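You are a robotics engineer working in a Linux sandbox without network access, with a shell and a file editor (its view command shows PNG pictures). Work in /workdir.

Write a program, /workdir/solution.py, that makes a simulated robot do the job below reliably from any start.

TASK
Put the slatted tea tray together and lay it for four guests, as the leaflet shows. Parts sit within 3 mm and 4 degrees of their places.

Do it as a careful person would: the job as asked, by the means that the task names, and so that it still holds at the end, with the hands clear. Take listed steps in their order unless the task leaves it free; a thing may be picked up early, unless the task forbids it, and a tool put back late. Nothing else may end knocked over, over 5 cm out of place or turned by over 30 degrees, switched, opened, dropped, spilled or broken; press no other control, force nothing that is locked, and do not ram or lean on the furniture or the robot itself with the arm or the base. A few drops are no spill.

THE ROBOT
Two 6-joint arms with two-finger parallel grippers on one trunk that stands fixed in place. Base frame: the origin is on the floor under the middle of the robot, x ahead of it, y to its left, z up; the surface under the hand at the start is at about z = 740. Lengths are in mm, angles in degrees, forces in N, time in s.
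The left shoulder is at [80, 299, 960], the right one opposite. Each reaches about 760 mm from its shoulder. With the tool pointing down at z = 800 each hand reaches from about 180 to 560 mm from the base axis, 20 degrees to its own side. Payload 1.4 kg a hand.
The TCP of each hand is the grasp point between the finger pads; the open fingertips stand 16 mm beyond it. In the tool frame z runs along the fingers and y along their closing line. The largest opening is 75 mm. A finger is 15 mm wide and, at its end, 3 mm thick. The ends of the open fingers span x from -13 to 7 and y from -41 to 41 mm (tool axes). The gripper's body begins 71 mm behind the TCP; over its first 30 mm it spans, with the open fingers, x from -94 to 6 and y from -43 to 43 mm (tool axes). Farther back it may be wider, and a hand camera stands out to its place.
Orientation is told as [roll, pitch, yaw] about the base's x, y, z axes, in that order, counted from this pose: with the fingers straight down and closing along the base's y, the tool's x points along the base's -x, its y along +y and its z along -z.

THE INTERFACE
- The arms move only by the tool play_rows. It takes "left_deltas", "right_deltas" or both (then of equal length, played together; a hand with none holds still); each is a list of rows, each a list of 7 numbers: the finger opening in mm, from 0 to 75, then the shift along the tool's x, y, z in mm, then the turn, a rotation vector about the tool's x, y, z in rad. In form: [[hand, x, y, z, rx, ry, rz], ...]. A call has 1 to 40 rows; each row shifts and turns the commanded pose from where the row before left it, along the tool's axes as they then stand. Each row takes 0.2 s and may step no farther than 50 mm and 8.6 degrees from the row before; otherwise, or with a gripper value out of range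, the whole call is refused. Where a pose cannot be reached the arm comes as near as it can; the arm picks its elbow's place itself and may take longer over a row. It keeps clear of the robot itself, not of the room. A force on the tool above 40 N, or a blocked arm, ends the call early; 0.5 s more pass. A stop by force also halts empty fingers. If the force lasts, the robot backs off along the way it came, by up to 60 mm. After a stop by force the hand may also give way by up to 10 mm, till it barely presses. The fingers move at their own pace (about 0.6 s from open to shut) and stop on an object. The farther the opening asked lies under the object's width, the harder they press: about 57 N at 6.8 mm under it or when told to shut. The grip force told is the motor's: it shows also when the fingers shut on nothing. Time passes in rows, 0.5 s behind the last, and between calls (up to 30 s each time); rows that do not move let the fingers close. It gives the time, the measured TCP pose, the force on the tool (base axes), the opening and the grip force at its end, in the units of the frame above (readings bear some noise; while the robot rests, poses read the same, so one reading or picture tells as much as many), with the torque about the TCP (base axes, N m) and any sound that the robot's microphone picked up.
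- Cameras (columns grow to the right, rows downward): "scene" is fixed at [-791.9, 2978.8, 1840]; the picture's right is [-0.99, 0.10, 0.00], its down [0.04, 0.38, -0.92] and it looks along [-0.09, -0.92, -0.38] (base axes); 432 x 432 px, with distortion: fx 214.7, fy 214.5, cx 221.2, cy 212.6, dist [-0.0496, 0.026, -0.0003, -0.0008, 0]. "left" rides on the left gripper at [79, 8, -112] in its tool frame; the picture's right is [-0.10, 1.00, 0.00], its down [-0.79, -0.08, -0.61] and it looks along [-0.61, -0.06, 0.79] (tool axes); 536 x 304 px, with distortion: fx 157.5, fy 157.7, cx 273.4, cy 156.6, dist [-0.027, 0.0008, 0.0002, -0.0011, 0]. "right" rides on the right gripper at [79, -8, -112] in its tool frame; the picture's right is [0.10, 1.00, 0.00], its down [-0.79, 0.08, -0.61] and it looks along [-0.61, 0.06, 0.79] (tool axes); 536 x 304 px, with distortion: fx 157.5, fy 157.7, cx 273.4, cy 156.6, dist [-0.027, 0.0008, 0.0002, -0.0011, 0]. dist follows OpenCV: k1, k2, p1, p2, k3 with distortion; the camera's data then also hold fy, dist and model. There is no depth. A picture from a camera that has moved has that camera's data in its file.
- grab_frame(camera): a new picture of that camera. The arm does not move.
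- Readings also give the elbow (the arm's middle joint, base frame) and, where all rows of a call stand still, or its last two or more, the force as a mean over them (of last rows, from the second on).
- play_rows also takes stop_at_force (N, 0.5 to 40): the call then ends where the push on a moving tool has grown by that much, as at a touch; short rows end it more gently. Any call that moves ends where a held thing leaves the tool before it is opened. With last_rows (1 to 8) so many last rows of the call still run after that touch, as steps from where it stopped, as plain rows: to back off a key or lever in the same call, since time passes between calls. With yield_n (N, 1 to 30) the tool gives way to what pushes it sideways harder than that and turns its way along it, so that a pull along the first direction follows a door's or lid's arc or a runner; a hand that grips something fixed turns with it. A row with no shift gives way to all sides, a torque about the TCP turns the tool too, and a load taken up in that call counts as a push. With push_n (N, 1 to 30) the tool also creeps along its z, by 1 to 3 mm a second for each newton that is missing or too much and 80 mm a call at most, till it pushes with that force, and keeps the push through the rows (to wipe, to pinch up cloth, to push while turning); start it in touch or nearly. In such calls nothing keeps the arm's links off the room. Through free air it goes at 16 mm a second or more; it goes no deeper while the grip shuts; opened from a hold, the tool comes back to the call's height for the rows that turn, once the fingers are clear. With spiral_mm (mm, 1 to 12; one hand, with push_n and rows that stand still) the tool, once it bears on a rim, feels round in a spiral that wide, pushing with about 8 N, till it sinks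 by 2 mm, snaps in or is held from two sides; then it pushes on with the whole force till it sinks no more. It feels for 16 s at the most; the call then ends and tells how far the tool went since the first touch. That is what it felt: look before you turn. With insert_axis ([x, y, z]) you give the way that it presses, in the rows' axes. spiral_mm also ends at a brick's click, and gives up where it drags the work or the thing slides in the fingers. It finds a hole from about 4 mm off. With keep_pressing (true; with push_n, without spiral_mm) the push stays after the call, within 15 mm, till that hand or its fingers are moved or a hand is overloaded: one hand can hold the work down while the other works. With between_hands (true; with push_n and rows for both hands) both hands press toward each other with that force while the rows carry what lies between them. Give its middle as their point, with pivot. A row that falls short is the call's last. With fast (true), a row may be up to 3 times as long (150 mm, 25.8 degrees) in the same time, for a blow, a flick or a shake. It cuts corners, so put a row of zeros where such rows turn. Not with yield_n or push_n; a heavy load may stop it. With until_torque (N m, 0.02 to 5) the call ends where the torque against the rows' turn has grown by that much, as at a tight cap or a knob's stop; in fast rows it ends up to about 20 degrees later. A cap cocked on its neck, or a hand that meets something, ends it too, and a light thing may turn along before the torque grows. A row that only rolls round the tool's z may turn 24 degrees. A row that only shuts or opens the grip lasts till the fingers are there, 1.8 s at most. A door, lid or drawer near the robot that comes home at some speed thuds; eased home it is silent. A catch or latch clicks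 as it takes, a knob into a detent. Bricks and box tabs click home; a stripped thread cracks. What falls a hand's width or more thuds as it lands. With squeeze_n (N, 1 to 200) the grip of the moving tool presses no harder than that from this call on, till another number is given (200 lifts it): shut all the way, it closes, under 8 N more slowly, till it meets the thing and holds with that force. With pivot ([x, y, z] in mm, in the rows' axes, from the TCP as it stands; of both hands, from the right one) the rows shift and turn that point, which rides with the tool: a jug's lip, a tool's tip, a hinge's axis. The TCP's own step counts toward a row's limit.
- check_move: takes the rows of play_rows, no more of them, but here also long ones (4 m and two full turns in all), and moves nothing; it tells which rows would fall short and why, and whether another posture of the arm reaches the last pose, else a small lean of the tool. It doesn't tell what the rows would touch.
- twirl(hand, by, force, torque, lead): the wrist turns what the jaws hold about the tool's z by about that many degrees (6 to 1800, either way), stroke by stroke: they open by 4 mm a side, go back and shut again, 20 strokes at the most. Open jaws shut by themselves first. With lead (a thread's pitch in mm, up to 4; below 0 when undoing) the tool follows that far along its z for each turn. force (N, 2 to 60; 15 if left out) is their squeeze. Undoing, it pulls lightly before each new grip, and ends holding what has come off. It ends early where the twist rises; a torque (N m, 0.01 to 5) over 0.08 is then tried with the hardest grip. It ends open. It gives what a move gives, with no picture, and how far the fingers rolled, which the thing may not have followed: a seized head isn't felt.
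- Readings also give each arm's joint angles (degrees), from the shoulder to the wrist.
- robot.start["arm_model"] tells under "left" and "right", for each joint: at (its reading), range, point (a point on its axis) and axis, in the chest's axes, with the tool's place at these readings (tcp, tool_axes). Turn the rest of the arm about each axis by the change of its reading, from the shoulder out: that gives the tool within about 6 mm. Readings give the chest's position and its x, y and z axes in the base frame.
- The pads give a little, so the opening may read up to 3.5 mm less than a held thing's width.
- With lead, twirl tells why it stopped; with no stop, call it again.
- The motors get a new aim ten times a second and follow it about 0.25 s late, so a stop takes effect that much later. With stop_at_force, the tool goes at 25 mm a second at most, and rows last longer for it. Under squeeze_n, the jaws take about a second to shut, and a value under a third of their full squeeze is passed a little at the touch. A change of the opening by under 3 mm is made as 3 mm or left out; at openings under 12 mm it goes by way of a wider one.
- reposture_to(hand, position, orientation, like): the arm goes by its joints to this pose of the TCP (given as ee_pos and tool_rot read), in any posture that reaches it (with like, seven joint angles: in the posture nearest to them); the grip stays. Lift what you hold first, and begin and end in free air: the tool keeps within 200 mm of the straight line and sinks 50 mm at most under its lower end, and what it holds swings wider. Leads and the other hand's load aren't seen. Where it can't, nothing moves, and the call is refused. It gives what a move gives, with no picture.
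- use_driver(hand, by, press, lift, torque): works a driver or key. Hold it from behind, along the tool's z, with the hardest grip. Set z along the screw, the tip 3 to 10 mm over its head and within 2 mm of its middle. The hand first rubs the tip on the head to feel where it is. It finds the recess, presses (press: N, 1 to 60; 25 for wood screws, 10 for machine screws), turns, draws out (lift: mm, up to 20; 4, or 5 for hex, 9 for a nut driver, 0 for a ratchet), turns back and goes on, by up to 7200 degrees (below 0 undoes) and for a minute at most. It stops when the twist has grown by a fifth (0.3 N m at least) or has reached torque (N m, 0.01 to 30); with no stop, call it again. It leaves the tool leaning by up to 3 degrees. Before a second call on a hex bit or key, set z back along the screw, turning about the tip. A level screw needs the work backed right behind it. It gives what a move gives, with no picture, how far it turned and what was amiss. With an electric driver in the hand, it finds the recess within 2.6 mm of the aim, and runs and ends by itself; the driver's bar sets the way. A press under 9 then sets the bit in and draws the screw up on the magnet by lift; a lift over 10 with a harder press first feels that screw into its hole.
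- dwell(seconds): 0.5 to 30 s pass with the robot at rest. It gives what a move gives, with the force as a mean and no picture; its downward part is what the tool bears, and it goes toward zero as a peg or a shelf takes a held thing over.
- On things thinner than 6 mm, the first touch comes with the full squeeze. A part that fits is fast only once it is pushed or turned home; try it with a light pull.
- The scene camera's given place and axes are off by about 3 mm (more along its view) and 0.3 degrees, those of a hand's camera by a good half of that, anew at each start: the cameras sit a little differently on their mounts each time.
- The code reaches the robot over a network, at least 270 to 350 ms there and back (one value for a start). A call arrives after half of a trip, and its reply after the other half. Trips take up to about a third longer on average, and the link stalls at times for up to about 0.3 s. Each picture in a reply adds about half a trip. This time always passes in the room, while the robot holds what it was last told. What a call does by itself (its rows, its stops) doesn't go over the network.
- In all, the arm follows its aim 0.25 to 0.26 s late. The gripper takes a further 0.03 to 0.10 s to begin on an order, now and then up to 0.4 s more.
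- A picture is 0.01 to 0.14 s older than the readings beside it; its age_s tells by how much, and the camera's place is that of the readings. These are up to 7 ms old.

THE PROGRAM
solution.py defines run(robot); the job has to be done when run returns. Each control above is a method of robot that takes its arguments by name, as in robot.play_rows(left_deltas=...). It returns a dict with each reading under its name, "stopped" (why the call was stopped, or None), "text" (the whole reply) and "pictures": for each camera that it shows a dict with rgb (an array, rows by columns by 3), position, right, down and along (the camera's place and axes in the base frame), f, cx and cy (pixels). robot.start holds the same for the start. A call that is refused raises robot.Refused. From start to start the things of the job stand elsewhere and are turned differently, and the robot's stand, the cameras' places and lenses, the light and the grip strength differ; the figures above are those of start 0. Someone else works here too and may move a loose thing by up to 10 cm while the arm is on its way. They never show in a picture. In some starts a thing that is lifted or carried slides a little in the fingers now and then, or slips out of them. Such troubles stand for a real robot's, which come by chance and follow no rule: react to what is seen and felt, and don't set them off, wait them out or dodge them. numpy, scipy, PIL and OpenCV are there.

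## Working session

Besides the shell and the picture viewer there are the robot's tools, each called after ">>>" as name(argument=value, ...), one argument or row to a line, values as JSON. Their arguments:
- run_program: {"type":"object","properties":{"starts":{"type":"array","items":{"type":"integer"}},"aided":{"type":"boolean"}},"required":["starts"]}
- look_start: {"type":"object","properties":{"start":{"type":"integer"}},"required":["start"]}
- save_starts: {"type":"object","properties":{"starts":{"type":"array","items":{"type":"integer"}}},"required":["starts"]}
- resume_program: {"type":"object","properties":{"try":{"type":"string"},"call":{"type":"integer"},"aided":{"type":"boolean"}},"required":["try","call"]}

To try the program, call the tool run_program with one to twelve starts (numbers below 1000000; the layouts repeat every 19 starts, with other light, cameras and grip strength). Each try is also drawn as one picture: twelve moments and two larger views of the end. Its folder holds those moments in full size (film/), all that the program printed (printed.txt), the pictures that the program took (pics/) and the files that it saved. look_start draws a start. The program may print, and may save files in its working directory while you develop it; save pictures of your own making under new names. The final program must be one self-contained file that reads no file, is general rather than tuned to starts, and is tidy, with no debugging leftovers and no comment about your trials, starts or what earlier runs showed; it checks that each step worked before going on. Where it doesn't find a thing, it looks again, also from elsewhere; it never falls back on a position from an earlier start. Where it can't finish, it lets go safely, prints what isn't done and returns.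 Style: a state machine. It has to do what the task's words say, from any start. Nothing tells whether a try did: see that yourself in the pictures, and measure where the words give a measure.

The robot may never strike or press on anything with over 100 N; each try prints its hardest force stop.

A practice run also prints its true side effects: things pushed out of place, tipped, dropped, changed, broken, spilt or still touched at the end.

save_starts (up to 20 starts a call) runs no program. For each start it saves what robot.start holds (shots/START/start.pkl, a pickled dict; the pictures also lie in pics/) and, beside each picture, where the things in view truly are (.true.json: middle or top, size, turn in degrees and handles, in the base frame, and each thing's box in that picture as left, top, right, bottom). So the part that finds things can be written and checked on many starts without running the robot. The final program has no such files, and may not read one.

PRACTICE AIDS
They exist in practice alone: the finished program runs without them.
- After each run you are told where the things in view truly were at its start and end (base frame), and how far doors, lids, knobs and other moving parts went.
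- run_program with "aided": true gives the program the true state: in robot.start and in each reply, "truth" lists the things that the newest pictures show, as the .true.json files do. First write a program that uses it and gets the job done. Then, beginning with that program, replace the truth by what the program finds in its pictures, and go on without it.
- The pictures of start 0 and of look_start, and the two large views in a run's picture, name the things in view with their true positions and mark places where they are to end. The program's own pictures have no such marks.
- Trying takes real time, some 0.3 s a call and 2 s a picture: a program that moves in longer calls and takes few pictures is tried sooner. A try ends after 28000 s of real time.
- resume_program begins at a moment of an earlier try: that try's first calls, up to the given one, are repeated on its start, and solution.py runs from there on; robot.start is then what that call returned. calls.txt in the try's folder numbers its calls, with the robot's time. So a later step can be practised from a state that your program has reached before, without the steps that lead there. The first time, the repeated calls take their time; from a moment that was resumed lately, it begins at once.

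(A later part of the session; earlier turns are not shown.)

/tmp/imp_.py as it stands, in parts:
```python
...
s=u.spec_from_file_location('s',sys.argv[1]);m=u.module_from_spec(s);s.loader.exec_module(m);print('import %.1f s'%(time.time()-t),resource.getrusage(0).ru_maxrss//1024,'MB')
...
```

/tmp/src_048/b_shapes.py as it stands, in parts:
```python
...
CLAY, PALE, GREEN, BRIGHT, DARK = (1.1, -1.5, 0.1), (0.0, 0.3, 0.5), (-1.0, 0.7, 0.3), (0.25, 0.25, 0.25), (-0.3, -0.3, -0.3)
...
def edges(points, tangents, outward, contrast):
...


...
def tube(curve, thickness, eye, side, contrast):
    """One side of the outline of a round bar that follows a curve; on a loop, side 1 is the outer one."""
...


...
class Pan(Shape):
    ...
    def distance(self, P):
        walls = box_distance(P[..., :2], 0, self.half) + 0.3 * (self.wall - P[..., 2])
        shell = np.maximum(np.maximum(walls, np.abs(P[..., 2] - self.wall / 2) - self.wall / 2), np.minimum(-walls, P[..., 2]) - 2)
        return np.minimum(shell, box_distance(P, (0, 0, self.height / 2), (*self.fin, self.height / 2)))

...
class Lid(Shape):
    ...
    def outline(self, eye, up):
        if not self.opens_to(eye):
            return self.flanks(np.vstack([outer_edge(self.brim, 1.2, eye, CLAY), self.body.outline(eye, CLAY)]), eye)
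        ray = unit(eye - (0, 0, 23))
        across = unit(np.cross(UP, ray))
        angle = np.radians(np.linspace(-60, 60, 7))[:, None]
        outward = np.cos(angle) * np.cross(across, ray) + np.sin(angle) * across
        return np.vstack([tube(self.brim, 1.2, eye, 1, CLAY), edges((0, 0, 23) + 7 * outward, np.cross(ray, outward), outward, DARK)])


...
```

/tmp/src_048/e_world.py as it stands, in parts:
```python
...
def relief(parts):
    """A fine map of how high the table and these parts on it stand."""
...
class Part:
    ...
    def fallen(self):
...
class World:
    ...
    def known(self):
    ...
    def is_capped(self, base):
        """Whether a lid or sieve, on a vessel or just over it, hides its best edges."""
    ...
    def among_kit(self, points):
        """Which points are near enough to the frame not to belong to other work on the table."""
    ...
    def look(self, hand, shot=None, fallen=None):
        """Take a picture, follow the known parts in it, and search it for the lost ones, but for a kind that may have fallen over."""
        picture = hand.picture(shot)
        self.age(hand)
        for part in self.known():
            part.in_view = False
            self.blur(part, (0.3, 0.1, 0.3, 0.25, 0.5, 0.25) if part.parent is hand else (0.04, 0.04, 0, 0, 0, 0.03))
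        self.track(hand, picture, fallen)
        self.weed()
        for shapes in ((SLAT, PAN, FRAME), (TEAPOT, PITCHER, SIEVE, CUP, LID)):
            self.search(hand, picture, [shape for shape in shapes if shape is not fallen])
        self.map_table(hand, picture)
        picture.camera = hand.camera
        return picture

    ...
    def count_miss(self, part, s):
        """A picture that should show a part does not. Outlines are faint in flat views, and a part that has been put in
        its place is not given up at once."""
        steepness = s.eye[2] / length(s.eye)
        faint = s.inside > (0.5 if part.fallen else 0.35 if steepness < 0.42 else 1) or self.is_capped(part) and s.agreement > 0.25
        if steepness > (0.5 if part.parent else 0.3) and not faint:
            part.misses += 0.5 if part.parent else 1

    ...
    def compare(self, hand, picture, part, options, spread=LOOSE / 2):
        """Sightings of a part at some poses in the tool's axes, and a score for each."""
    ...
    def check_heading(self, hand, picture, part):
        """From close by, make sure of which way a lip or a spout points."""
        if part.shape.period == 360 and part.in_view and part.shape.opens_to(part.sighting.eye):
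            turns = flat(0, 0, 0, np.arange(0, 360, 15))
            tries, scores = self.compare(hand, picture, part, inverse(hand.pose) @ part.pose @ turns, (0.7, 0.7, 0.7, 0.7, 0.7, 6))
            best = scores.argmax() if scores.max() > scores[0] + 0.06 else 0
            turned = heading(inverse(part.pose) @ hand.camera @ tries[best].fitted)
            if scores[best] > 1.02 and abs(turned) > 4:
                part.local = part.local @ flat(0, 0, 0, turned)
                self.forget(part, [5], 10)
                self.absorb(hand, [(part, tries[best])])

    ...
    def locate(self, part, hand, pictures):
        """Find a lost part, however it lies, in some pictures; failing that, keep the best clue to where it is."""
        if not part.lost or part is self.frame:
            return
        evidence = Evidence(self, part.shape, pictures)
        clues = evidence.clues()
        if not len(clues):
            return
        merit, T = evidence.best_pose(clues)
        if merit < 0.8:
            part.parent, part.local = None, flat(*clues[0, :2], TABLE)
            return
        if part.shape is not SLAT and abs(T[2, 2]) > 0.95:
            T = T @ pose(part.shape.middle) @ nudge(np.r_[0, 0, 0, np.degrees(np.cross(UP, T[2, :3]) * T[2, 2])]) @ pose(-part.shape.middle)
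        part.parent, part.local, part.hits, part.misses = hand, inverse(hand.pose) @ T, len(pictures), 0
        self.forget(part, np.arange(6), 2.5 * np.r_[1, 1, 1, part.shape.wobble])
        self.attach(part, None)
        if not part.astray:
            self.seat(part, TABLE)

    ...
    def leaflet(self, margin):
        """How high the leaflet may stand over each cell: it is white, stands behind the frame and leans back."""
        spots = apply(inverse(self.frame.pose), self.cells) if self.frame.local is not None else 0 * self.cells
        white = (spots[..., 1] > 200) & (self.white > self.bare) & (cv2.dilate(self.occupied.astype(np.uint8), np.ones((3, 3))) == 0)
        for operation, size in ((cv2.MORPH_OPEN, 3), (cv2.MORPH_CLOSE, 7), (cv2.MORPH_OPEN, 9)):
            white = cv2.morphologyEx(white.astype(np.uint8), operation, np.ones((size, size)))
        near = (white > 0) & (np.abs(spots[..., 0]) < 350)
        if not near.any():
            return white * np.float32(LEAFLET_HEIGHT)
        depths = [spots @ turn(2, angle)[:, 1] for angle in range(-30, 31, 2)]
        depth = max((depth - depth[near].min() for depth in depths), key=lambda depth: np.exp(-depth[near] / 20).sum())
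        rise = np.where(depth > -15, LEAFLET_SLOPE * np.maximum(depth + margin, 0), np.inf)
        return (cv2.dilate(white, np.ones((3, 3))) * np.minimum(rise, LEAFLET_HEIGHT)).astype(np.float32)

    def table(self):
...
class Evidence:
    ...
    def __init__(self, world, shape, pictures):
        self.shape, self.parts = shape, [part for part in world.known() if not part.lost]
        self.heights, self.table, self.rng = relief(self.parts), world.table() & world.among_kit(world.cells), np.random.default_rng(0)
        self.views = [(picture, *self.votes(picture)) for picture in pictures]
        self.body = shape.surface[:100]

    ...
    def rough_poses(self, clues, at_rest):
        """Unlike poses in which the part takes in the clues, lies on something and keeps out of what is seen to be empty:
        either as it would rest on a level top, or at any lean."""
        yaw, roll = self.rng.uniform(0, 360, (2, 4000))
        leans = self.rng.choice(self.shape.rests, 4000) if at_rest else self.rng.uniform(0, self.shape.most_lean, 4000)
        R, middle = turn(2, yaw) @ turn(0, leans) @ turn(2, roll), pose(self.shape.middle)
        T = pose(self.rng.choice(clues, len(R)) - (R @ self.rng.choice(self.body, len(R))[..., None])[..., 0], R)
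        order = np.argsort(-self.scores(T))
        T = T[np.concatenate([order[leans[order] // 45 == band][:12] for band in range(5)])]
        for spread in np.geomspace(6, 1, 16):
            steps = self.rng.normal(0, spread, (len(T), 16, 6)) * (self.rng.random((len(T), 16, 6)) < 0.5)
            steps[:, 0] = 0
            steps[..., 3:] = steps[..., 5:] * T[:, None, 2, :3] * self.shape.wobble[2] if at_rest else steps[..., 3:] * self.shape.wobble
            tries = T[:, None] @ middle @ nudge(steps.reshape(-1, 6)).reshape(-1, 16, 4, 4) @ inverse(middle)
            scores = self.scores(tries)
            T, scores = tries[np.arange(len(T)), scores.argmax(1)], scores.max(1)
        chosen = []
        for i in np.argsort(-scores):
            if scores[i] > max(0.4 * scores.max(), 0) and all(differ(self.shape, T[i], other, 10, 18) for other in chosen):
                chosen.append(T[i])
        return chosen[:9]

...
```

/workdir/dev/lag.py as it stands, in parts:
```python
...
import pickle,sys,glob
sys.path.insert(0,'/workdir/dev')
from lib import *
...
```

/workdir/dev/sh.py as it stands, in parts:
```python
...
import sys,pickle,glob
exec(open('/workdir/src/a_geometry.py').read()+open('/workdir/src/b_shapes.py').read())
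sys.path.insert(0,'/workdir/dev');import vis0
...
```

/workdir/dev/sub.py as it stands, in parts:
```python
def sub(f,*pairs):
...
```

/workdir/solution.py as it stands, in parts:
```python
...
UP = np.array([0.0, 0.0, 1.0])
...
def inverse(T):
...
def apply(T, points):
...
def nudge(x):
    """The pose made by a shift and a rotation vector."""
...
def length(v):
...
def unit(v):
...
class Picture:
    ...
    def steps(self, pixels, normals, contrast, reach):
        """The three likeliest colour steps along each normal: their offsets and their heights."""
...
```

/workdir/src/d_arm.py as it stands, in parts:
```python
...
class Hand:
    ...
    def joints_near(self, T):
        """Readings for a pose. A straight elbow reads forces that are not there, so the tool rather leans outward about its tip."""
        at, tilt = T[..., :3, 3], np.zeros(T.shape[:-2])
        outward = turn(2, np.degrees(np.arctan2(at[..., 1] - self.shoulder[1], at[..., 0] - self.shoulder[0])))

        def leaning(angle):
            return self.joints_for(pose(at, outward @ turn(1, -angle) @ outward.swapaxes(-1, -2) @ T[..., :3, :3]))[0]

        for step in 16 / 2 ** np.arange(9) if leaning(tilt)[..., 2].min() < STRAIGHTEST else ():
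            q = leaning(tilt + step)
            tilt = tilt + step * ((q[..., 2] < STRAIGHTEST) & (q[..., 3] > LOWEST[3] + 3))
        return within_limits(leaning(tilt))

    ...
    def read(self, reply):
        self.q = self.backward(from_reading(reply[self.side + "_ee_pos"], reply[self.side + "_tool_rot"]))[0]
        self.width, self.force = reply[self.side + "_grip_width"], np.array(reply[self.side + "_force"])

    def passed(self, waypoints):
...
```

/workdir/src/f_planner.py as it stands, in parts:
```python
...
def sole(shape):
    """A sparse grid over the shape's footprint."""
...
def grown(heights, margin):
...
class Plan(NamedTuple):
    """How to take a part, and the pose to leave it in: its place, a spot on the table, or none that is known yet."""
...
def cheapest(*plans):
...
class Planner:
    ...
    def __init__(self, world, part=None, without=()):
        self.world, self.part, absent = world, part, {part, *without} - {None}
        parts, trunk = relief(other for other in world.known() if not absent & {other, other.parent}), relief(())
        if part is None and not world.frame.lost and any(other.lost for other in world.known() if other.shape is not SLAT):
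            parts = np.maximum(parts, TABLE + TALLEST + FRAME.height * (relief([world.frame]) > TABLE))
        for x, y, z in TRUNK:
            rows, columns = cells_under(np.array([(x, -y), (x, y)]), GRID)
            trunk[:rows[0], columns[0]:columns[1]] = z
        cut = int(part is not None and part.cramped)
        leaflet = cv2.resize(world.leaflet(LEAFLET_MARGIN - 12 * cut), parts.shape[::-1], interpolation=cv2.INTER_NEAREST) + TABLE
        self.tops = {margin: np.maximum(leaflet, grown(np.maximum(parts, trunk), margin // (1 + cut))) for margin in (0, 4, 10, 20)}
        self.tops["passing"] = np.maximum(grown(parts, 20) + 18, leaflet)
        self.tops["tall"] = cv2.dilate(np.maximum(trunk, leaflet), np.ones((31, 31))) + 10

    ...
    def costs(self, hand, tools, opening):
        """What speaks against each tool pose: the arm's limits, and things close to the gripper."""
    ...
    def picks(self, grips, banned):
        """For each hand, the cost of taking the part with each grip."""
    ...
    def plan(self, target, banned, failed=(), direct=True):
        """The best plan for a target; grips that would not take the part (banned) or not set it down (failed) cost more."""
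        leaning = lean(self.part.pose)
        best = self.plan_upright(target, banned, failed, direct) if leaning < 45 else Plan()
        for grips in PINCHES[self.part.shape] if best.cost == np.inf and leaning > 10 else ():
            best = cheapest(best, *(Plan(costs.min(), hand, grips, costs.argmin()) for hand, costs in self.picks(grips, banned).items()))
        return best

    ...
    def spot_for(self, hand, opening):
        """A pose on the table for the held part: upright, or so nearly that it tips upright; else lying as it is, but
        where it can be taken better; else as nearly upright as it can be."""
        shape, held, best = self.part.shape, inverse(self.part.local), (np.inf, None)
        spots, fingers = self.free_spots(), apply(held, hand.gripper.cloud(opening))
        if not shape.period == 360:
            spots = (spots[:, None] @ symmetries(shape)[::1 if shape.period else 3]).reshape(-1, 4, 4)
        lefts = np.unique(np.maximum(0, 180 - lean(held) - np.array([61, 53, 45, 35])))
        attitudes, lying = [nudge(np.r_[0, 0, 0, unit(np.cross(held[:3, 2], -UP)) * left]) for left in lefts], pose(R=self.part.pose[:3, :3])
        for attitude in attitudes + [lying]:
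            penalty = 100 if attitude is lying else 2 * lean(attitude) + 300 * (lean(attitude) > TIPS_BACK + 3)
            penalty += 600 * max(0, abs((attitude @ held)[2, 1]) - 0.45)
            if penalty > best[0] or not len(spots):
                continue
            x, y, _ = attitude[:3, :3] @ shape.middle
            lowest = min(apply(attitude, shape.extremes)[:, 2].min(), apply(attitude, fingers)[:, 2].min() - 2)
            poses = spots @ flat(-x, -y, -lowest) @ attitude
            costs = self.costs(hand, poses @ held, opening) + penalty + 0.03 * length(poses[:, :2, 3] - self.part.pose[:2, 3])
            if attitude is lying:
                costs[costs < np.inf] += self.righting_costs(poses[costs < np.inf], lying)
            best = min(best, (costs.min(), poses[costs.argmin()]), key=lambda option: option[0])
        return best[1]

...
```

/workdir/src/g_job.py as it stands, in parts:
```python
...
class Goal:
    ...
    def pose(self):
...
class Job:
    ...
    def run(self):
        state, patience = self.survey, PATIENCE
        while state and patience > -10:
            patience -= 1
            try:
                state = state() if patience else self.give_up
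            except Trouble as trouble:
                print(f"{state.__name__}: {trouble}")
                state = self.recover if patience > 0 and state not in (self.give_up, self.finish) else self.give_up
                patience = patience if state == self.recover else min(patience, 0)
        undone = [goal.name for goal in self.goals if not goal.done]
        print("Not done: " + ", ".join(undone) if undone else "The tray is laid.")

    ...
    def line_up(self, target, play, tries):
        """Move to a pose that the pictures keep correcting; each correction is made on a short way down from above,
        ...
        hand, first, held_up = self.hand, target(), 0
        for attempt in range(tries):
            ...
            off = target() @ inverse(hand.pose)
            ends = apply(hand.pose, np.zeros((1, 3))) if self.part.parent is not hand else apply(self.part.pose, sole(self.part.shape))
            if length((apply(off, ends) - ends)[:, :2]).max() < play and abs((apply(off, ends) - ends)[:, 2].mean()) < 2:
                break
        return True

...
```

```bash
cd /workdir && sed -n 303,312p src/e_world.py && cat > /tmp/e.py <<'E'
import sys;sys.path.insert(0,'/workdir/dev')
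from sub import sub
sub('src/b_shapes.py',
("""        shell = np.maximum(np.maximum(walls, np.abs(P[..., 2] - self.wall / 2) - self.wall / 2), np.minimum(-walls, P[..., 2]) - 2)
""","""        solid = np.maximum(walls, np.abs(P[..., 2] - self.wall / 2) - self.wall / 2)
        shell = np.maximum(solid, np.minimum(-walls, P[..., 2]) - 2)
"""),
("""        return np.vstack([tube(self.brim, 1.2, eye, 1, CLAY), edges((0, 0, 23) + 7 * outward, np.cross(ray, outward), outward, DARK)])
""","""        knob = edges((0, 0, 23) + 7 * outward, np.cross(ray, outward), outward, DARK)
        return np.vstack([tube(self.brim, 1.2, eye, 1, CLAY), knob])
"""))
sub('src/d_arm.py',
("A straight elbow reads forces that are not there, so the tool rather leans outward about its tip.","A straight elbow reads false forces, so the tool rather leans outward about its tip."),
("""        self.width, self.force = reply[self.side + "_grip_width"], np.array(reply[self.side + "_force"])
""","""        self.width = reply[self.side + "_grip_width"]
"""))
sub('src/e_world.py',
("Take a picture, follow the known parts in it, and search it for the lost ones, but for a kind that may have fallen over.","Take a picture, follow the known parts in it, and search it for the lost ones, except a kind that may have fallen."),
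("""        faint = s.inside > (0.5 if part.fallen else 0.35 if steepness < 0.42 else 1) or self.is_capped(part) and s.agreement > 0.25
""","""        faint = (s.inside > (0.5 if part.fallen else 0.35 if steepness < 0.42 else 1)
                 or self.is_capped(part) and s.agreement > 0.25)
"""),
("""            tries, scores = self.compare(hand, picture, part, inverse(hand.pose) @ part.pose @ turns, (0.7, 0.7, 0.7, 0.7, 0.7, 6))
""","""            options = inverse(hand.pose) @ part.pose @ turns
            tries, scores = self.compare(hand, picture, part, options, (0.7, 0.7, 0.7, 0.7, 0.7, 6))
"""),
("""            T = T @ pose(part.shape.middle) @ nudge(np.r_[0, 0, 0, np.degrees(np.cross(UP, T[2, :3]) * T[2, 2])]) @ pose(-part.shape.middle)
""","""            levelling = nudge(np.r_[0, 0, 0, np.degrees(np.cross(UP, T[2, :3]) * T[2, 2])])
            T = T @ pose(part.shape.middle) @ levelling @ pose(-part.shape.middle)
"""),
("""        white = (spots[..., 1] > 200) & (self.white > self.bare) & (cv2.dilate(self.occupied.astype(np.uint8), np.ones((3, 3))) == 0)
""","""        free = cv2.dilate(self.occupied.astype(np.uint8), np.ones((3, 3))) == 0
        white = (spots[..., 1] > 200) & (self.white > self.bare) & free
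"""),
("""        self.shape, self.parts = shape, [part for part in world.known() if not part.lost]
        self.heights, self.table, self.rng = relief(self.parts), world.table() & world.among_kit(world.cells), np.random.default_rng(0)
""","""        self.shape, self.parts, self.rng = shape, [part for part in world.known() if not part.lost], np.random.default_rng(0)
        self.heights, self.table = relief(self.parts), world.table() & world.among_kit(world.cells)
"""),
("""            steps[..., 3:] = steps[..., 5:] * T[:, None, 2, :3] * self.shape.wobble[2] if at_rest else steps[..., 3:] * self.shape.wobble
""","""            swivel = steps[..., 5:] * T[:, None, 2, :3] * self.shape.wobble[2]
            steps[..., 3:] = swivel if at_rest else steps[..., 3:] * self.shape.wobble
"""))
sub('src/f_planner.py',
("""        self.tops = {margin: np.maximum(leaflet, grown(np.maximum(parts, trunk), margin // (1 + cut))) for margin in (0, 4, 10, 20)}
""","""        solid = np.maximum(parts, trunk)
        self.tops = {margin: np.maximum(leaflet, grown(solid, margin // (1 + cut))) for margin in (0, 4, 10, 20)}
"""),
("""            best = cheapest(best, *(Plan(costs.min(), hand, grips, costs.argmin()) for hand, costs in self.picks(grips, banned).items()))
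""","""            for hand, costs in self.picks(grips, banned).items():
                best = cheapest(best, Plan(costs.min(), hand, grips, costs.argmin()))
"""),
("""        attitudes, lying = [nudge(np.r_[0, 0, 0, unit(np.cross(held[:3, 2], -UP)) * left]) for left in lefts], pose(R=self.part.pose[:3, :3])
""","""        attitudes = [nudge(np.r_[0, 0, 0, unit(np.cross(held[:3, 2], -UP)) * left]) for left in lefts]
        lying = pose(R=self.part.pose[:3, :3])
"""))
sub('src/g_job.py',
("""            ends = apply(hand.pose, np.zeros((1, 3))) if self.part.parent is not hand else apply(self.part.pose, sole(self.part.shape))
            if length((apply(off, ends) - ends)[:, :2]).max() < play and abs((apply(off, ends) - ends)[:, 2].mean()) < 2:
""","""            points = apply(self.part.pose, sole(self.part.shape)) if self.part.parent is hand else hand.pose[None, :3, 3]
            miss = apply(off, points) - points
            if length(miss[:, :2]).max() < play and abs(miss[:, 2].mean()) < 2:
"""),
("except Trouble as trouble:","except (Trouble, np.linalg.LinAlgError) as trouble:"))
E
python3 /tmp/e.py && grep -n "\.force" src/*; python3 build.py final && python3 /tmp/imp_.py solution.py && tail -5 solution.py && cp solution.py dev/final_050.py
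```

```text
    def check_heading(self, hand, picture, part):
        """From close by, make sure of which way a lip or a spout points."""
        if part.shape.period == 360 and part.in_view and part.shape.opens_to(part.sighting.eye):
            turns = flat(0, 0, 0, np.arange(0, 360, 15))
            tries, scores = self.compare(hand, picture, part, inverse(hand.pose) @ part.pose @ turns, (0.7, 0.7, 0.7, 0.7, 0.7, 6))
            best = scores.argmax() if scores.max() > scores[0] + 0.06 else 0
            turned = heading(inverse(part.pose) @ hand.camera @ tries[best].fitted)
            if scores[best] > 1.02 and abs(turned) > 4:
                part.local = part.local @ flat(0, 0, 0, turned)
import 4.1 s 120 MB
9cfd1a56c57469250217990187f0517b {'drip pan': [], 'slat': [792], 'teapot': [1732, 1650], 'pitcher': [1920], 'sieve': [1920, 288], 'lid': [1920, 120], 'cup': [1920, 1920]} 608
        return list(filter(None, [self.view(point, 330, hands=[hand]) for point in points if self.world.among_kit(point)]))


def run(robot):
    Job(robot).run()
```

>>> run_program(
  starts=[500,501,502,503,504,505,506,507,508,509,510,511],
  aided=false,
)

```text
start 500: the program ran to its end; ended at 1198 s after 810 calls; force stops 0; side effects: none; picture: runs/050_start500/film.png
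truly, at the start (base frame, mm): drip pan middle [395.0, 590.0, 752.0], turned 0.0 degrees; slat middle [277.0, 79.0, 746.0], turned -3.0 degrees; slat middle [341.0, 114.0, 746.0], turned 1.0 degrees; slat middle [401.0, 67.0, 746.0], turned -6.0 degrees; slat middle [476.0, 74.0, 746.0], turned 1.0 degrees; slat middle [525.0, 91.0, 746.0], turned 1.0 degrees; slat middle [646.0, 15.0, 746.0], turned -72.0 degrees; clay teapot middle [434.0, 774.0, 768.0], turned -100.0 degrees; clay teapot lid middle [254.0, 714.0, 754.0], turned -74.0 degrees; tea pitcher middle [471.0, -95.0, 773.0], turned -11.0 degrees; tea sieve middle [315.0, -127.0, 753.0], turned 99.0 degrees; tasting cup middle [573.0, 544.0, 756.0], turned 125.0 degrees; tasting cup middle [600.0, 293.0, 756.0], turned 84.0 degrees; tasting cup middle [521.0, 334.0, 756.0], turned 154.0 degrees; tasting cup middle [594.0, 206.0, 756.0], turned 125.0 degrees; tea tray frame middle [370.0, 350.0, 764.0], turned -90.0 degrees
truly, at the end (base frame, mm): drip pan middle [369.0, 351.0, 760.0], turned 90.0 degrees; slat middle [369.0, 450.0, 782.0], turned 90.0 degrees; slat middle [370.0, 411.0, 782.0], turned 90.0 degrees; slat middle [369.0, 370.0, 782.0], turned 90.0 degrees; slat middle [369.0, 331.0, 782.0], turned 90.0 degrees; slat middle [370.0, 291.0, 782.0], turned 90.0 degrees; slat middle [369.0, 251.0, 782.0], turned 90.0 degrees; clay teapot middle [404.0, 410.0, 816.0], turned -90.0 degrees; clay teapot lid middle [404.0, 412.0, 851.0], turned -139.0 degrees; tea pitcher middle [405.0, 290.0, 821.0], turned 91.0 degrees; tea sieve middle [404.0, 291.0, 853.0], turned -170.0 degrees; tasting cup middle [324.0, 257.0, 804.0], turned 176.0 degrees; tasting cup middle [323.0, 320.0, 804.0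], turned 34.0 degrees; tasting cup middle [322.0, 444.0, 804.0], turned -94.0 degrees; tasting cup middle [323.0, 383.0, 804.0], turned -3.0 degrees; tea tray frame middle [370.0, 351.0, 764.0], turned -90.0 degrees
grasp: the left arm was stopped: stopped in row 6 (left hand): the held thing left the tool; the commanded pose is now the measured one
grasp: the left arm was stopped: stopped in row 6 (left hand): the held thing left the tool; the commanded pose is now the measured one
The tray is laid.

start 501: the program ran to its end; ended at 1270 s after 859 calls; force stops 0; side effects: none; picture: runs/050_start501/film.png
truly, at the start (base frame, mm): drip pan middle [377.0, 614.0, 752.0], turned -16.0 degrees; slat middle [285.0, 77.0, 746.0], turned 1.0 degrees; slat middle [357.0, 78.0, 746.0], turned 0.0 degrees; slat middle [409.0, 61.0, 746.0], turned 4.0 degrees; slat middle [472.0, 103.0, 746.0], turned 3.0 degrees; slat middle [531.0, 122.0, 746.0], turned -1.0 degrees; slat middle [659.0, 32.0, 746.0], turned 67.0 degrees; clay teapot middle [458.0, 823.0, 768.0], turned 138.0 degrees; clay teapot lid middle [295.0, 817.0, 754.0], turned -4.0 degrees; tea pitcher middle [476.0, -135.0, 773.0], turned 58.0 degrees; tea sieve middle [323.0, -75.0, 753.0], turned 21.0 degrees; tasting cup middle [497.0, 470.0, 756.0], turned -91.0 degrees; tasting cup middle [562.0, 380.0, 756.0], turned 155.0 degrees; tasting cup middle [564.0, 551.0, 756.0], turned 150.0 degrees; tasting cup middle [566.0, 293.0, 756.0], turned 148.0 degrees; tea tray frame middle [370.0, 350.0, 764.0], turned -90.0 degrees
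truly, at the end (base frame, mm): drip pan middle [370.0, 350.0, 760.0], turned 90.0 degrees; slat middle [370.0, 451.0, 782.0], turned 90.0 degrees; slat middle [370.0, 371.0, 782.0], turned 90.0 degrees; slat middle [369.0, 331.0, 782.0], turned 90.0 degrees; slat middle [371.0, 411.0, 782.0], turned 90.0 degrees; slat middle [371.0, 291.0, 782.0], turned 90.0 degrees; slat middle [370.0, 252.0, 782.0], turned 90.0 degrees; clay teapot middle [405.0, 410.0, 816.0], turned -91.0 degrees; clay teapot lid middle [404.0, 412.0, 851.0], turned 176.0 degrees; tea pitcher middle [405.0, 291.0, 821.0], turned 90.0 degrees; tea sieve middle [405.0, 290.0, 853.0], turned -40.0 degrees; tasting cup middle [321.0, 319.0, 804.0], turned 18.0 degrees; tasting cup middle [321.0, 444.0, 804.0], turned -55.0 degrees; tasting cup middle [323.0, 257.0, 804.0], turned -160.0 degrees; tasting cup middle [322.0, 382.0, 804.0], turned -2.0 degrees; tea tray frame middle [370.0, 351.0, 764.0], turned -90.0 degrees
grasp: the slat is not where it was
The tray is laid.

start 502: the program ran to its end; ended at 904 s after 570 calls; force stops 0; side effects: none; picture: runs/050_start502/film.png
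truly, at the start (base frame, mm): drip pan middle [329.0, 597.0, 752.0], turned 1.0 degrees; slat middle [231.0, 119.0, 746.0], turned 0.0 degrees; slat middle [283.0, 89.0, 746.0], turned 5.0 degrees; slat middle [364.0, 77.0, 746.0], turned 0.0 degrees; slat middle [427.0, 107.0, 746.0], turned -1.0 degrees; slat middle [475.0, 91.0, 746.0], turned 1.0 degrees; slat middle [547.0, 105.0, 746.0], turned 6.0 degrees; clay teapot middle [332.0, 766.0, 768.0], turned -119.0 degrees; clay teapot lid middle [237.0, 779.0, 754.0], turned -17.0 degrees; tea pitcher middle [670.0, 72.0, 773.0], turned -50.0 degrees; tea sieve middle [406.0, -79.0, 753.0], turned 113.0 degrees; tasting cup middle [545.0, 522.0, 756.0], turned 87.0 degrees; tasting cup middle [484.0, 413.0, 756.0], turned 126.0 degrees; tasting cup middle [529.0, 314.0, 756.0], turned 58.0 degrees; tasting cup middle [480.0, 236.0, 756.0], turned -92.0 degrees; tea tray frame middle [320.0, 350.0, 764.0], turned -90.0 degrees
truly, at the end (base frame, mm): drip pan middle [320.0, 350.0, 760.0], turned 90.0 degrees; slat middle [319.0, 370.0, 782.0], turned 90.0 degrees; slat middle [320.0, 410.0, 782.0], turned 90.0 degrees; slat middle [320.0, 450.0, 782.0], turned 90.0 degrees; slat middle [320.0, 330.0, 782.0], turned 90.0 degrees; slat middle [321.0, 291.0, 782.0], turned 90.0 degrees; slat middle [321.0, 251.0, 782.0], turned 90.0 degrees; clay teapot middle [356.0, 409.0, 816.0], turned -90.0 degrees; clay teapot lid middle [356.0, 409.0, 851.0], turned 129.0 degrees; tea pitcher middle [356.0, 290.0, 821.0], turned 90.0 degrees; tea sieve middle [355.0, 290.0, 853.0], turned -79.0 degrees; tasting cup middle [274.0, 256.0, 804.0], turned 114.0 degrees; tasting cup middle [272.0, 381.0, 804.0], turned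 133.0 degrees; tasting cup middle [274.0, 318.0, 804.0], turned 66.0 degrees; tasting cup middle [273.0, 444.0, 804.0], turned -116.0 degrees; tea tray frame middle [320.0, 350.0, 764.0], turned -90.0 degrees
The tray is laid.

start 503: the program ran to its end; ended at 1222 s after 823 calls; force stops 0; side effects: none; picture: runs/050_start503/film.png
truly, at the start (base frame, mm): drip pan middle [416.0, 614.0, 752.0], turned -5.0 degrees; slat middle [332.0, 116.0, 746.0], turned -9.0 degrees; slat middle [394.0, 86.0, 746.0], turned 1.0 degrees; slat middle [449.0, 118.0, 746.0], turned -4.0 degrees; slat middle [512.0, 88.0, 746.0], turned 5.0 degrees; slat middle [571.0, 105.0, 746.0], turned -2.0 degrees; slat middle [654.0, 59.0, 746.0], turned -10.0 degrees; clay teapot middle [535.0, 779.0, 768.0], turned 47.0 degrees; clay teapot lid middle [369.0, 786.0, 754.0], turned 151.0 degrees; tea pitcher middle [382.0, -199.0, 773.0], turned -89.0 degrees; tea sieve middle [354.0, -56.0, 753.0], turned 117.0 degrees; tasting cup middle [618.0, 531.0, 756.0], turned 151.0 degrees; tasting cup middle [556.0, 438.0, 756.0], turned -106.0 degrees; tasting cup middle [665.0, 318.0, 756.0], turned -96.0 degrees; tasting cup middle [590.0, 350.0, 756.0], turned -89.0 degrees; tea tray frame middle [420.0, 350.0, 764.0], turned -90.0 degrees
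truly, at the end (base frame, mm): drip pan middle [421.0, 350.0, 760.0], turned 90.0 degrees; slat middle [419.0, 450.0, 782.0], turned 90.0 degrees; slat middle [420.0, 370.0, 782.0], turned 90.0 degrees; slat middle [419.0, 410.0, 782.0], turned 90.0 degrees; slat middle [420.0, 330.0, 782.0], turned 90.0 degrees; slat middle [421.0, 290.0, 782.0], turned -90.0 degrees; slat middle [421.0, 250.0, 782.0], turned -90.0 degrees; clay teapot middle [454.0, 410.0, 816.0], turned -90.0 degrees; clay teapot lid middle [454.0, 410.0, 851.0], turned 145.0 degrees; tea pitcher middle [455.0, 290.0, 821.0], turned 90.0 degrees; tea sieve middle [455.0, 290.0, 853.0], turned -173.0 degrees; tasting cup middle [373.0, 257.0, 804.0], turned 170.0 degrees; tasting cup middle [372.0, 379.0, 804.0], turned -36.0 degrees; tasting cup middle [375.0, 320.0, 804.0], turned -146.0 degrees; tasting cup middle [373.0, 443.0, 804.0], turned 72.0 degrees; tea tray frame middle [420.0, 350.0, 764.0], turned -90.0 degrees
The tray is laid.

start 504: the program ran to its end; ended at 1026 s after 715 calls; force stops 0; side effects: none; picture: runs/050_start504/film.png
truly, at the start (base frame, mm): drip pan middle [309.0, 593.0, 752.0], turned 0.0 degrees; slat middle [209.0, 95.0, 746.0], turned 1.0 degrees; slat middle [301.0, 73.0, 746.0], turned -5.0 degrees; slat middle [365.0, 78.0, 746.0], turned -178.0 degrees; slat middle [415.0, 99.0, 746.0], turned 0.0 degrees; slat middle [485.0, 68.0, 746.0], turned -3.0 degrees; slat middle [635.0, 34.0, 746.0], turned 47.0 degrees; clay teapot middle [459.0, 770.0, 768.0], turned 161.0 degrees; clay teapot lid middle [258.0, 765.0, 754.0], turned 132.0 degrees; tea pitcher middle [271.0, -118.0, 773.0], turned 70.0 degrees; tea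 sieve middle [396.0, -80.0, 753.0], turned -72.0 degrees; tasting cup middle [539.0, 538.0, 756.0], turned -109.0 degrees; tasting cup middle [529.0, 421.0, 756.0], turned -55.0 degrees; tasting cup middle [451.0, 331.0, 756.0], turned -94.0 degrees; tasting cup middle [528.0, 318.0, 756.0], turned 116.0 degrees; tea tray frame middle [320.0, 350.0, 764.0], turned -90.0 degrees
truly, at the end (base frame, mm): drip pan middle [320.0, 351.0, 760.0], turned 90.0 degrees; slat middle [319.0, 251.0, 782.0], turned 90.0 degrees; slat middle [319.0, 450.0, 782.0], turned 90.0 degrees; slat middle [321.0, 371.0, 782.0], turned -90.0 degrees; slat middle [319.0, 330.0, 782.0], turned 90.0 degrees; slat middle [320.0, 410.0, 782.0], turned 90.0 degrees; slat middle [320.0, 291.0, 782.0], turned 90.0 degrees; clay teapot middle [355.0, 409.0, 816.0], turned -90.0 degrees; clay teapot lid middle [355.0, 409.0, 851.0], turned -173.0 degrees; tea pitcher middle [356.0, 290.0, 821.0], turned 93.0 degrees; tea sieve middle [356.0, 290.0, 853.0], turned 72.0 degrees; tasting cup middle [274.0, 258.0, 804.0], turned 12.0 degrees; tasting cup middle [273.0, 442.0, 804.0], turned -103.0 degrees; tasting cup middle [275.0, 381.0, 804.0], turned 28.0 degrees; tasting cup middle [274.0, 320.0, 804.0], turned 157.0 degrees; tea tray frame middle [320.0, 350.0, 764.0], turned -90.0 degrees
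The tray is laid.

start 505: the program ran to its end; ended at 1128 s after 786 calls; force stops 0; side effects: none; picture: runs/050_start505/film.png
truly, at the start (base frame, mm): drip pan middle [361.0, -9.0, 752.0], turned 1.0 degrees; slat middle [233.0, -534.0, 746.0], turned -1.0 degrees; slat middle [299.0, -519.0, 746.0], turned 2.0 degrees; slat middle [359.0, -507.0, 746.0], turned -5.0 degrees; slat middle [414.0, -531.0, 746.0], turned -1.0 degrees; slat middle [470.0, -535.0, 746.0], turned 5.0 degrees; slat middle [544.0, -501.0, 746.0], turned -4.0 degrees; clay teapot middle [456.0, 217.0, 768.0], turned -73.0 degrees; clay teapot lid middle [298.0, 162.0, 754.0], turned -74.0 degrees; tea pitcher middle [401.0, -684.0, 773.0], turned 139.0 degrees; tea sieve middle [302.0, -736.0, 753.0], turned -25.0 degrees; tasting cup middle [529.0, -97.0, 756.0], turned 149.0 degrees; tasting cup middle [473.0, -281.0, 756.0], turned 136.0 degrees; tasting cup middle [517.0, -362.0, 756.0], turned -6.0 degrees; tea tray frame middle [320.0, -250.0, 764.0], turned -90.0 degrees; leaflet middle [683.0, -258.0, 873.0], turned -91.0 degrees
truly, at the end (base frame, mm): drip pan middle [321.0, -251.0, 760.0], turned 90.0 degrees; slat middle [321.0, -309.0, 782.0], turned 90.0 degrees; slat middle [319.0, -151.0, 782.0], turned 90.0 degrees; slat middle [320.0, -190.0, 782.0], turned 90.0 degrees; slat middle [320.0, -230.0, 782.0], turned 90.0 degrees; slat middle [320.0, -270.0, 782.0], turned 90.0 degrees; slat middle [321.0, -349.0, 782.0], turned 90.0 degrees; clay teapot middle [353.0, -192.0, 816.0], turned -90.0 degrees; clay teapot lid middle [354.0, -190.0, 851.0], turned -128.0 degrees; tea pitcher middle [355.0, -310.0, 821.0], turned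 90.0 degrees; tea sieve middle [355.0, -311.0, 853.0], turned 106.0 degrees; tasting cup middle [273.0, -345.0, 804.0], turned -74.0 degrees; tasting cup middle [273.0, -282.0, 804.0], turned -67.0 degrees; tasting cup middle [273.0, -220.0, 804.0], turned -164.0 degrees; tasting cup middle [273.0, -157.0, 804.0], turned 154.0 degrees; tea tray frame middle [320.0, -250.0, 764.0], turned -90.0 degrees
carry: the right arm was stopped: stopped in row 6 (right hand): the held thing left the tool; the commanded pose is now the measured one
The tray is laid.

start 506: the program ran to its end; ended at 1023 s after 712 calls; force stops 0; side effects: none; picture: runs/050_start506/film.png
truly, at the start (base frame, mm): drip pan middle [322.0, 605.0, 752.0], turned -3.0 degrees; slat middle [223.0, 81.0, 746.0], turned -2.0 degrees; slat middle [289.0, 61.0, 746.0], turned -5.0 degrees; slat middle [359.0, 77.0, 746.0], turned -6.0 degrees; slat middle [416.0, 115.0, 746.0], turned -2.0 degrees; slat middle [475.0, 91.0, 746.0], turned 1.0 degrees; slat middle [621.0, 97.0, 746.0], turned -77.0 degrees; clay teapot middle [407.0, 774.0, 768.0], turned 155.0 degrees; clay teapot lid middle [300.0, 735.0, 754.0], turned -104.0 degrees; tea pitcher middle [342.0, -135.0, 773.0], turned 150.0 degrees; tea sieve middle [599.0, -5.0, 753.0], turned 88.0 degrees; tasting cup middle [551.0, 534.0, 756.0], turned 33.0 degrees; tasting cup middle [464.0, 448.0, 756.0], turned -72.0 degrees; tasting cup middle [475.0, 298.0, 756.0], turned 150.0 degrees; tasting cup middle [555.0, 272.0, 756.0], turned -16.0 degrees; tea tray frame middle [320.0, 350.0, 764.0], turned -90.0 degrees
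truly, at the end (base frame, mm): drip pan middle [321.0, 351.0, 760.0], turned 91.0 degrees; slat middle [320.0, 290.0, 782.0], turned 90.0 degrees; slat middle [321.0, 449.0, 782.0], turned 90.0 degrees; slat middle [320.0, 410.0, 782.0], turned 90.0 degrees; slat middle [320.0, 369.0, 782.0], turned 90.0 degrees; slat middle [320.0, 329.0, 782.0], turned 90.0 degrees; slat middle [319.0, 250.0, 782.0], turned -90.0 degrees; clay teapot middle [354.0, 408.0, 816.0], turned -90.0 degrees; clay teapot lid middle [355.0, 409.0, 851.0], turned -39.0 degrees; tea pitcher middle [356.0, 289.0, 821.0], turned 90.0 degrees; tea sieve middle [355.0, 288.0, 853.0], turned 96.0 degrees; tasting cup middle [273.0, 257.0, 804.0], turned 160.0 degrees; tasting cup middle [272.0, 442.0, 804.0], turned 16.0 degrees; tasting cup middle [273.0, 380.0, 804.0], turned -152.0 degrees; tasting cup middle [272.0, 318.0, 804.0], turned -159.0 degrees; tea tray frame middle [320.0, 349.0, 764.0], turned -90.0 degrees
The tray is laid.

start 507: the program ran to its end; ended at 803 s after 526 calls; force stops 0; side effects: none; picture: runs/050_start507/film.png
truly, at the start (base frame, mm): drip pan middle [328.0, 12.0, 752.0], turned -3.0 degrees; slat middle [220.0, -518.0, 746.0], turned -6.0 degrees; slat middle [288.0, -524.0, 746.0], turned -4.0 degrees; slat middle [348.0, -491.0, 746.0], turned -2.0 degrees; slat middle [409.0, -482.0, 746.0], turned 9.0 degrees; slat middle [492.0, -503.0, 746.0], turned -10.0 degrees; slat middle [602.0, -597.0, 746.0], turned 5.0 degrees; clay teapot middle [505.0, 196.0, 768.0], turned -100.0 degrees; clay teapot lid middle [242.0, 150.0, 754.0], turned 149.0 degrees; tea pitcher middle [392.0, -652.0, 773.0], turned -101.0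 degrees; tea sieve middle [343.0, -745.0, 753.0], turned -56.0 degrees; tasting cup middle [491.0, -167.0, 756.0], turned -80.0 degrees; tasting cup middle [540.0, -31.0, 756.0], turned -86.0 degrees; tasting cup middle [505.0, -373.0, 756.0], turned -15.0 degrees; tea tray frame middle [320.0, -250.0, 764.0], turned -90.0 degrees
truly, at the end (base frame, mm): drip pan middle [319.0, -250.0, 760.0], turned 90.0 degrees; slat middle [320.0, -151.0, 782.0], turned 90.0 degrees; slat middle [320.0, -190.0, 782.0], turned 90.0 degrees; slat middle [319.0, -230.0, 782.0], turned 90.0 degrees; slat middle [320.0, -270.0, 782.0], turned 90.0 degrees; slat middle [320.0, -310.0, 782.0], turned 90.0 degrees; slat middle [320.0, -349.0, 782.0], turned 90.0 degrees; clay teapot middle [355.0, -191.0, 816.0], turned -90.0 degrees; clay teapot lid middle [354.0, -191.0, 851.0], turned 110.0 degrees; tea pitcher middle [355.0, -311.0, 821.0], turned 89.0 degrees; tea sieve middle [354.0, -311.0, 853.0], turned -176.0 degrees; tasting cup middle [274.0, -157.0, 804.0], turned -129.0 degrees; tasting cup middle [275.0, -343.0, 804.0], turned -35.0 degrees; tasting cup middle [273.0, -281.0, 804.0], turned 6.0 degrees; tasting cup middle [273.0, -219.0, 804.0], turned 92.0 degrees; tea tray frame middle [320.0, -250.0, 764.0], turned -90.0 degrees
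The tray is laid.

start 508: the program ran to its end; ended at 1077 s after 747 calls; force stops 0; side effects: none; picture: runs/050_start508/film.png
truly, at the start (base frame, mm): drip pan middle [387.0, 640.0, 752.0], turned 6.0 degrees; slat middle [262.0, 65.0, 746.0], turned -1.0 degrees; slat middle [347.0, 84.0, 746.0], turned 7.0 degrees; slat middle [407.0, 71.0, 746.0], turned 2.0 degrees; slat middle [457.0, 74.0, 746.0], turned 1.0 degrees; slat middle [590.0, 176.0, 746.0], turned 4.0 degrees; slat middle [672.0, 21.0, 746.0], turned 65.0 degrees; clay teapot middle [318.0, 802.0, 768.0], turned -173.0 degrees; clay teapot lid middle [579.0, 779.0, 754.0], turned 101.0 degrees; tea pitcher middle [509.0, -69.0, 773.0], turned -110.0 degrees; tea sieve middle [355.0, -92.0, 753.0], turned -160.0 degrees; tasting cup middle [532.0, 453.0, 756.0], turned -165.0 degrees; tasting cup middle [570.0, 564.0, 756.0], turned -4.0 degrees; tasting cup middle [524.0, 339.0, 756.0], turned 107.0 degrees; tasting cup middle [510.0, 200.0, 756.0], turned 7.0 degrees; tea tray frame middle [370.0, 350.0, 764.0], turned -90.0 degrees
truly, at the end (base frame, mm): drip pan middle [370.0, 349.0, 760.0], turned 90.0 degrees; slat middle [369.0, 449.0, 782.0], turned 90.0 degrees; slat middle [369.0, 410.0, 782.0], turned 90.0 degrees; slat middle [371.0, 370.0, 782.0], turned 90.0 degrees; slat middle [370.0, 329.0, 782.0], turned 90.0 degrees; slat middle [370.0, 290.0, 782.0], turned -90.0 degrees; slat middle [369.0, 251.0, 782.0], turned 90.0 degrees; clay teapot middle [404.0, 408.0, 816.0], turned -91.0 degrees; clay teapot lid middle [404.0, 409.0, 851.0], turned -17.0 degrees; tea pitcher middle [405.0, 290.0, 821.0], turned 88.0 degrees; tea sieve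 middle [405.0, 289.0, 853.0], turned -31.0 degrees; tasting cup middle [323.0, 442.0, 804.0], turned -35.0 degrees; tasting cup middle [323.0, 256.0, 804.0], turned 58.0 degrees; tasting cup middle [322.0, 380.0, 804.0], turned -91.0 degrees; tasting cup middle [322.0, 319.0, 804.0], turned 87.0 degrees; tea tray frame middle [370.0, 350.0, 764.0], turned -90.0 degrees
grasp: the slat is not where it was
The tray is laid.

start 509: the program ran to its end; ended at 1042 s after 715 calls; force stops 0; side effects: none; picture: runs/050_start509/film.png
truly, at the start (base frame, mm): drip pan middle [373.0, 626.0, 752.0], turned -3.0 degrees; slat middle [286.0, 114.0, 746.0], turned 8.0 degrees; slat middle [352.0, 89.0, 746.0], turned 0.0 degrees; slat middle [412.0, 102.0, 746.0], turned -3.0 degrees; slat middle [470.0, 107.0, 746.0], turned 5.0 degrees; slat middle [526.0, 82.0, 746.0], turned 3.0 degrees; slat middle [662.0, 7.0, 746.0], turned -128.0 degrees; clay teapot middle [376.0, 779.0, 768.0], turned -42.0 degrees; clay teapot lid middle [633.0, 619.0, 754.0], turned 2.0 degrees; tea pitcher middle [503.0, -83.0, 773.0], turned 50.0 degrees; tea sieve middle [305.0, -74.0, 753.0], turned -69.0 degrees; tasting cup middle [578.0, 542.0, 756.0], turned -98.0 degrees; tasting cup middle [502.0, 392.0, 756.0], turned -90.0 degrees; tasting cup middle [587.0, 470.0, 756.0], turned 4.0 degrees; tasting cup middle [578.0, 384.0, 756.0], turned 115.0 degrees; tea tray frame middle [370.0, 350.0, 764.0], turned -90.0 degrees
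truly, at the end (base frame, mm): drip pan middle [369.0, 351.0, 760.0], turned 90.0 degrees; slat middle [369.0, 451.0, 782.0], turned 90.0 degrees; slat middle [369.0, 411.0, 782.0], turned 90.0 degrees; slat middle [369.0, 371.0, 782.0], turned 90.0 degrees; slat middle [371.0, 331.0, 782.0], turned 90.0 degrees; slat middle [371.0, 292.0, 782.0], turned 90.0 degrees; slat middle [369.0, 252.0, 782.0], turned -90.0 degrees; clay teapot middle [406.0, 410.0, 816.0], turned -91.0 degrees; clay teapot lid middle [406.0, 411.0, 851.0], turned -168.0 degrees; tea pitcher middle [405.0, 291.0, 821.0], turned 91.0 degrees; tea sieve middle [405.0, 290.0, 853.0], turned -47.0 degrees; tasting cup middle [324.0, 259.0, 804.0], turned -48.0 degrees; tasting cup middle [323.0, 444.0, 804.0], turned 2.0 degrees; tasting cup middle [323.0, 320.0, 804.0], turned -94.0 degrees; tasting cup middle [324.0, 382.0, 804.0], turned -45.0 degrees; tea tray frame middle [370.0, 351.0, 764.0], turned -90.0 degrees
The tray is laid.

start 510: the program ran to its end; ended at 1460 s after 995 calls; force stops 0; side effects: none; picture: runs/050_start510/film.png
truly, at the start (base frame, mm): drip pan middle [337.0, 627.0, 752.0], turned -7.0 degrees; slat middle [228.0, 112.0, 746.0], turned -3.0 degrees; slat middle [294.0, 61.0, 746.0], turned 2.0 degrees; slat middle [355.0, 107.0, 746.0], turned 3.0 degrees; slat middle [410.0, 99.0, 746.0], turned -4.0 degrees; slat middle [471.0, 72.0, 746.0], turned -1.0 degrees; slat middle [532.0, 169.0, 746.0], turned 177.0 degrees; clay teapot middle [359.0, 851.0, 768.0], turned -50.0 degrees; clay teapot lid middle [188.0, 767.0, 754.0], turned -11.0 degrees; tea pitcher middle [310.0, -147.0, 773.0], turned 0.0 degrees; tea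 sieve middle [405.0, -98.0, 753.0], turned 130.0 degrees; tasting cup middle [475.0, 479.0, 756.0], turned -73.0 degrees; tasting cup middle [545.0, 401.0, 756.0], turned -13.0 degrees; tasting cup middle [526.0, 314.0, 756.0], turned 112.0 degrees; tasting cup middle [629.0, 109.0, 756.0], turned 33.0 degrees; tea tray frame middle [320.0, 350.0, 764.0], turned -90.0 degrees
truly, at the end (base frame, mm): drip pan middle [320.0, 349.0, 760.0], turned 90.0 degrees; slat middle [319.0, 251.0, 782.0], turned 90.0 degrees; slat middle [321.0, 451.0, 782.0], turned 90.0 degrees; slat middle [320.0, 410.0, 782.0], turned 90.0 degrees; slat middle [321.0, 370.0, 782.0], turned 90.0 degrees; slat middle [320.0, 330.0, 782.0], turned 90.0 degrees; slat middle [321.0, 291.0, 782.0], turned -90.0 degrees; clay teapot middle [355.0, 410.0, 816.0], turned -90.0 degrees; clay teapot lid middle [356.0, 411.0, 851.0], turned -154.0 degrees; tea pitcher middle [355.0, 290.0, 821.0], turned 90.0 degrees; tea sieve middle [356.0, 290.0, 853.0], turned -82.0 degrees; tasting cup middle [272.0, 383.0, 804.0], turned 23.0 degrees; tasting cup middle [273.0, 319.0, 804.0], turned -4.0 degrees; tasting cup middle [273.0, 444.0, 804.0], turned 111.0 degrees; tasting cup middle [272.0, 256.0, 804.0], turned 100.0 degrees; tea tray frame middle [320.0, 350.0, 764.0], turned -90.0 degrees
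grasp: the left arm was stopped: stopped in row 5 (left hand): the held thing left the tool; the commanded pose is now the measured one
The tray is laid.

start 511: the program ran to its end; ended at 1009 s after 672 calls; force stops 0; side effects: none; picture: runs/050_start511/film.png
truly, at the start (base frame, mm): drip pan middle [328.0, 581.0, 752.0], turned -3.0 degrees; slat middle [216.0, 45.0, 746.0], turned 3.0 degrees; slat middle [289.0, 88.0, 746.0], turned 178.0 degrees; slat middle [360.0, 77.0, 746.0], turned -3.0 degrees; slat middle [415.0, 99.0, 746.0], turned 0.0 degrees; slat middle [470.0, 87.0, 746.0], turned 5.0 degrees; slat middle [692.0, 61.0, 746.0], turned -153.0 degrees; clay teapot middle [436.0, 765.0, 768.0], turned -37.0 degrees; clay teapot lid middle [299.0, 806.0, 754.0], turned -168.0 degrees; tea pitcher middle [511.0, -106.0, 773.0], turned -67.0 degrees; tea sieve middle [292.0, -172.0, 753.0], turned -107.0 degrees; tasting cup middle [521.0, 572.0, 756.0], turned 141.0 degrees; tasting cup middle [530.0, 467.0, 756.0], turned 114.0 degrees; tasting cup middle [453.0, 448.0, 756.0], turned -110.0 degrees; tasting cup middle [470.0, 284.0, 756.0], turned -88.0 degrees; tea tray frame middle [320.0, 350.0, 764.0], turned -90.0 degrees
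truly, at the end (base frame, mm): drip pan middle [320.0, 350.0, 760.0], turned 90.0 degrees; slat middle [320.0, 290.0, 782.0], turned 90.0 degrees; slat middle [319.0, 450.0, 782.0], turned -90.0 degrees; slat middle [320.0, 409.0, 782.0], turned 90.0 degrees; slat middle [320.0, 370.0, 782.0], turned 90.0 degrees; slat middle [321.0, 330.0, 782.0], turned 90.0 degrees; slat middle [321.0, 250.0, 782.0], turned -90.0 degrees; clay teapot middle [355.0, 408.0, 816.0], turned -90.0 degrees; clay teapot lid middle [355.0, 409.0, 851.0], turned 174.0 degrees; tea pitcher middle [355.0, 289.0, 821.0], turned 87.0 degrees; tea sieve middle [355.0, 290.0, 853.0], turned -127.0 degrees; tasting cup middle [272.0, 256.0, 804.0], turned 111.0 degrees; tasting cup middle [272.0, 318.0, 804.0], turned 106.0 degrees; tasting cup middle [272.0, 442.0, 804.0], turned -48.0 degrees; tasting cup middle [272.0, 379.0, 804.0], turned -27.0 degrees; tea tray frame middle [320.0, 350.0, 764.0], turned -90.0 degrees
The tray is laid.
```

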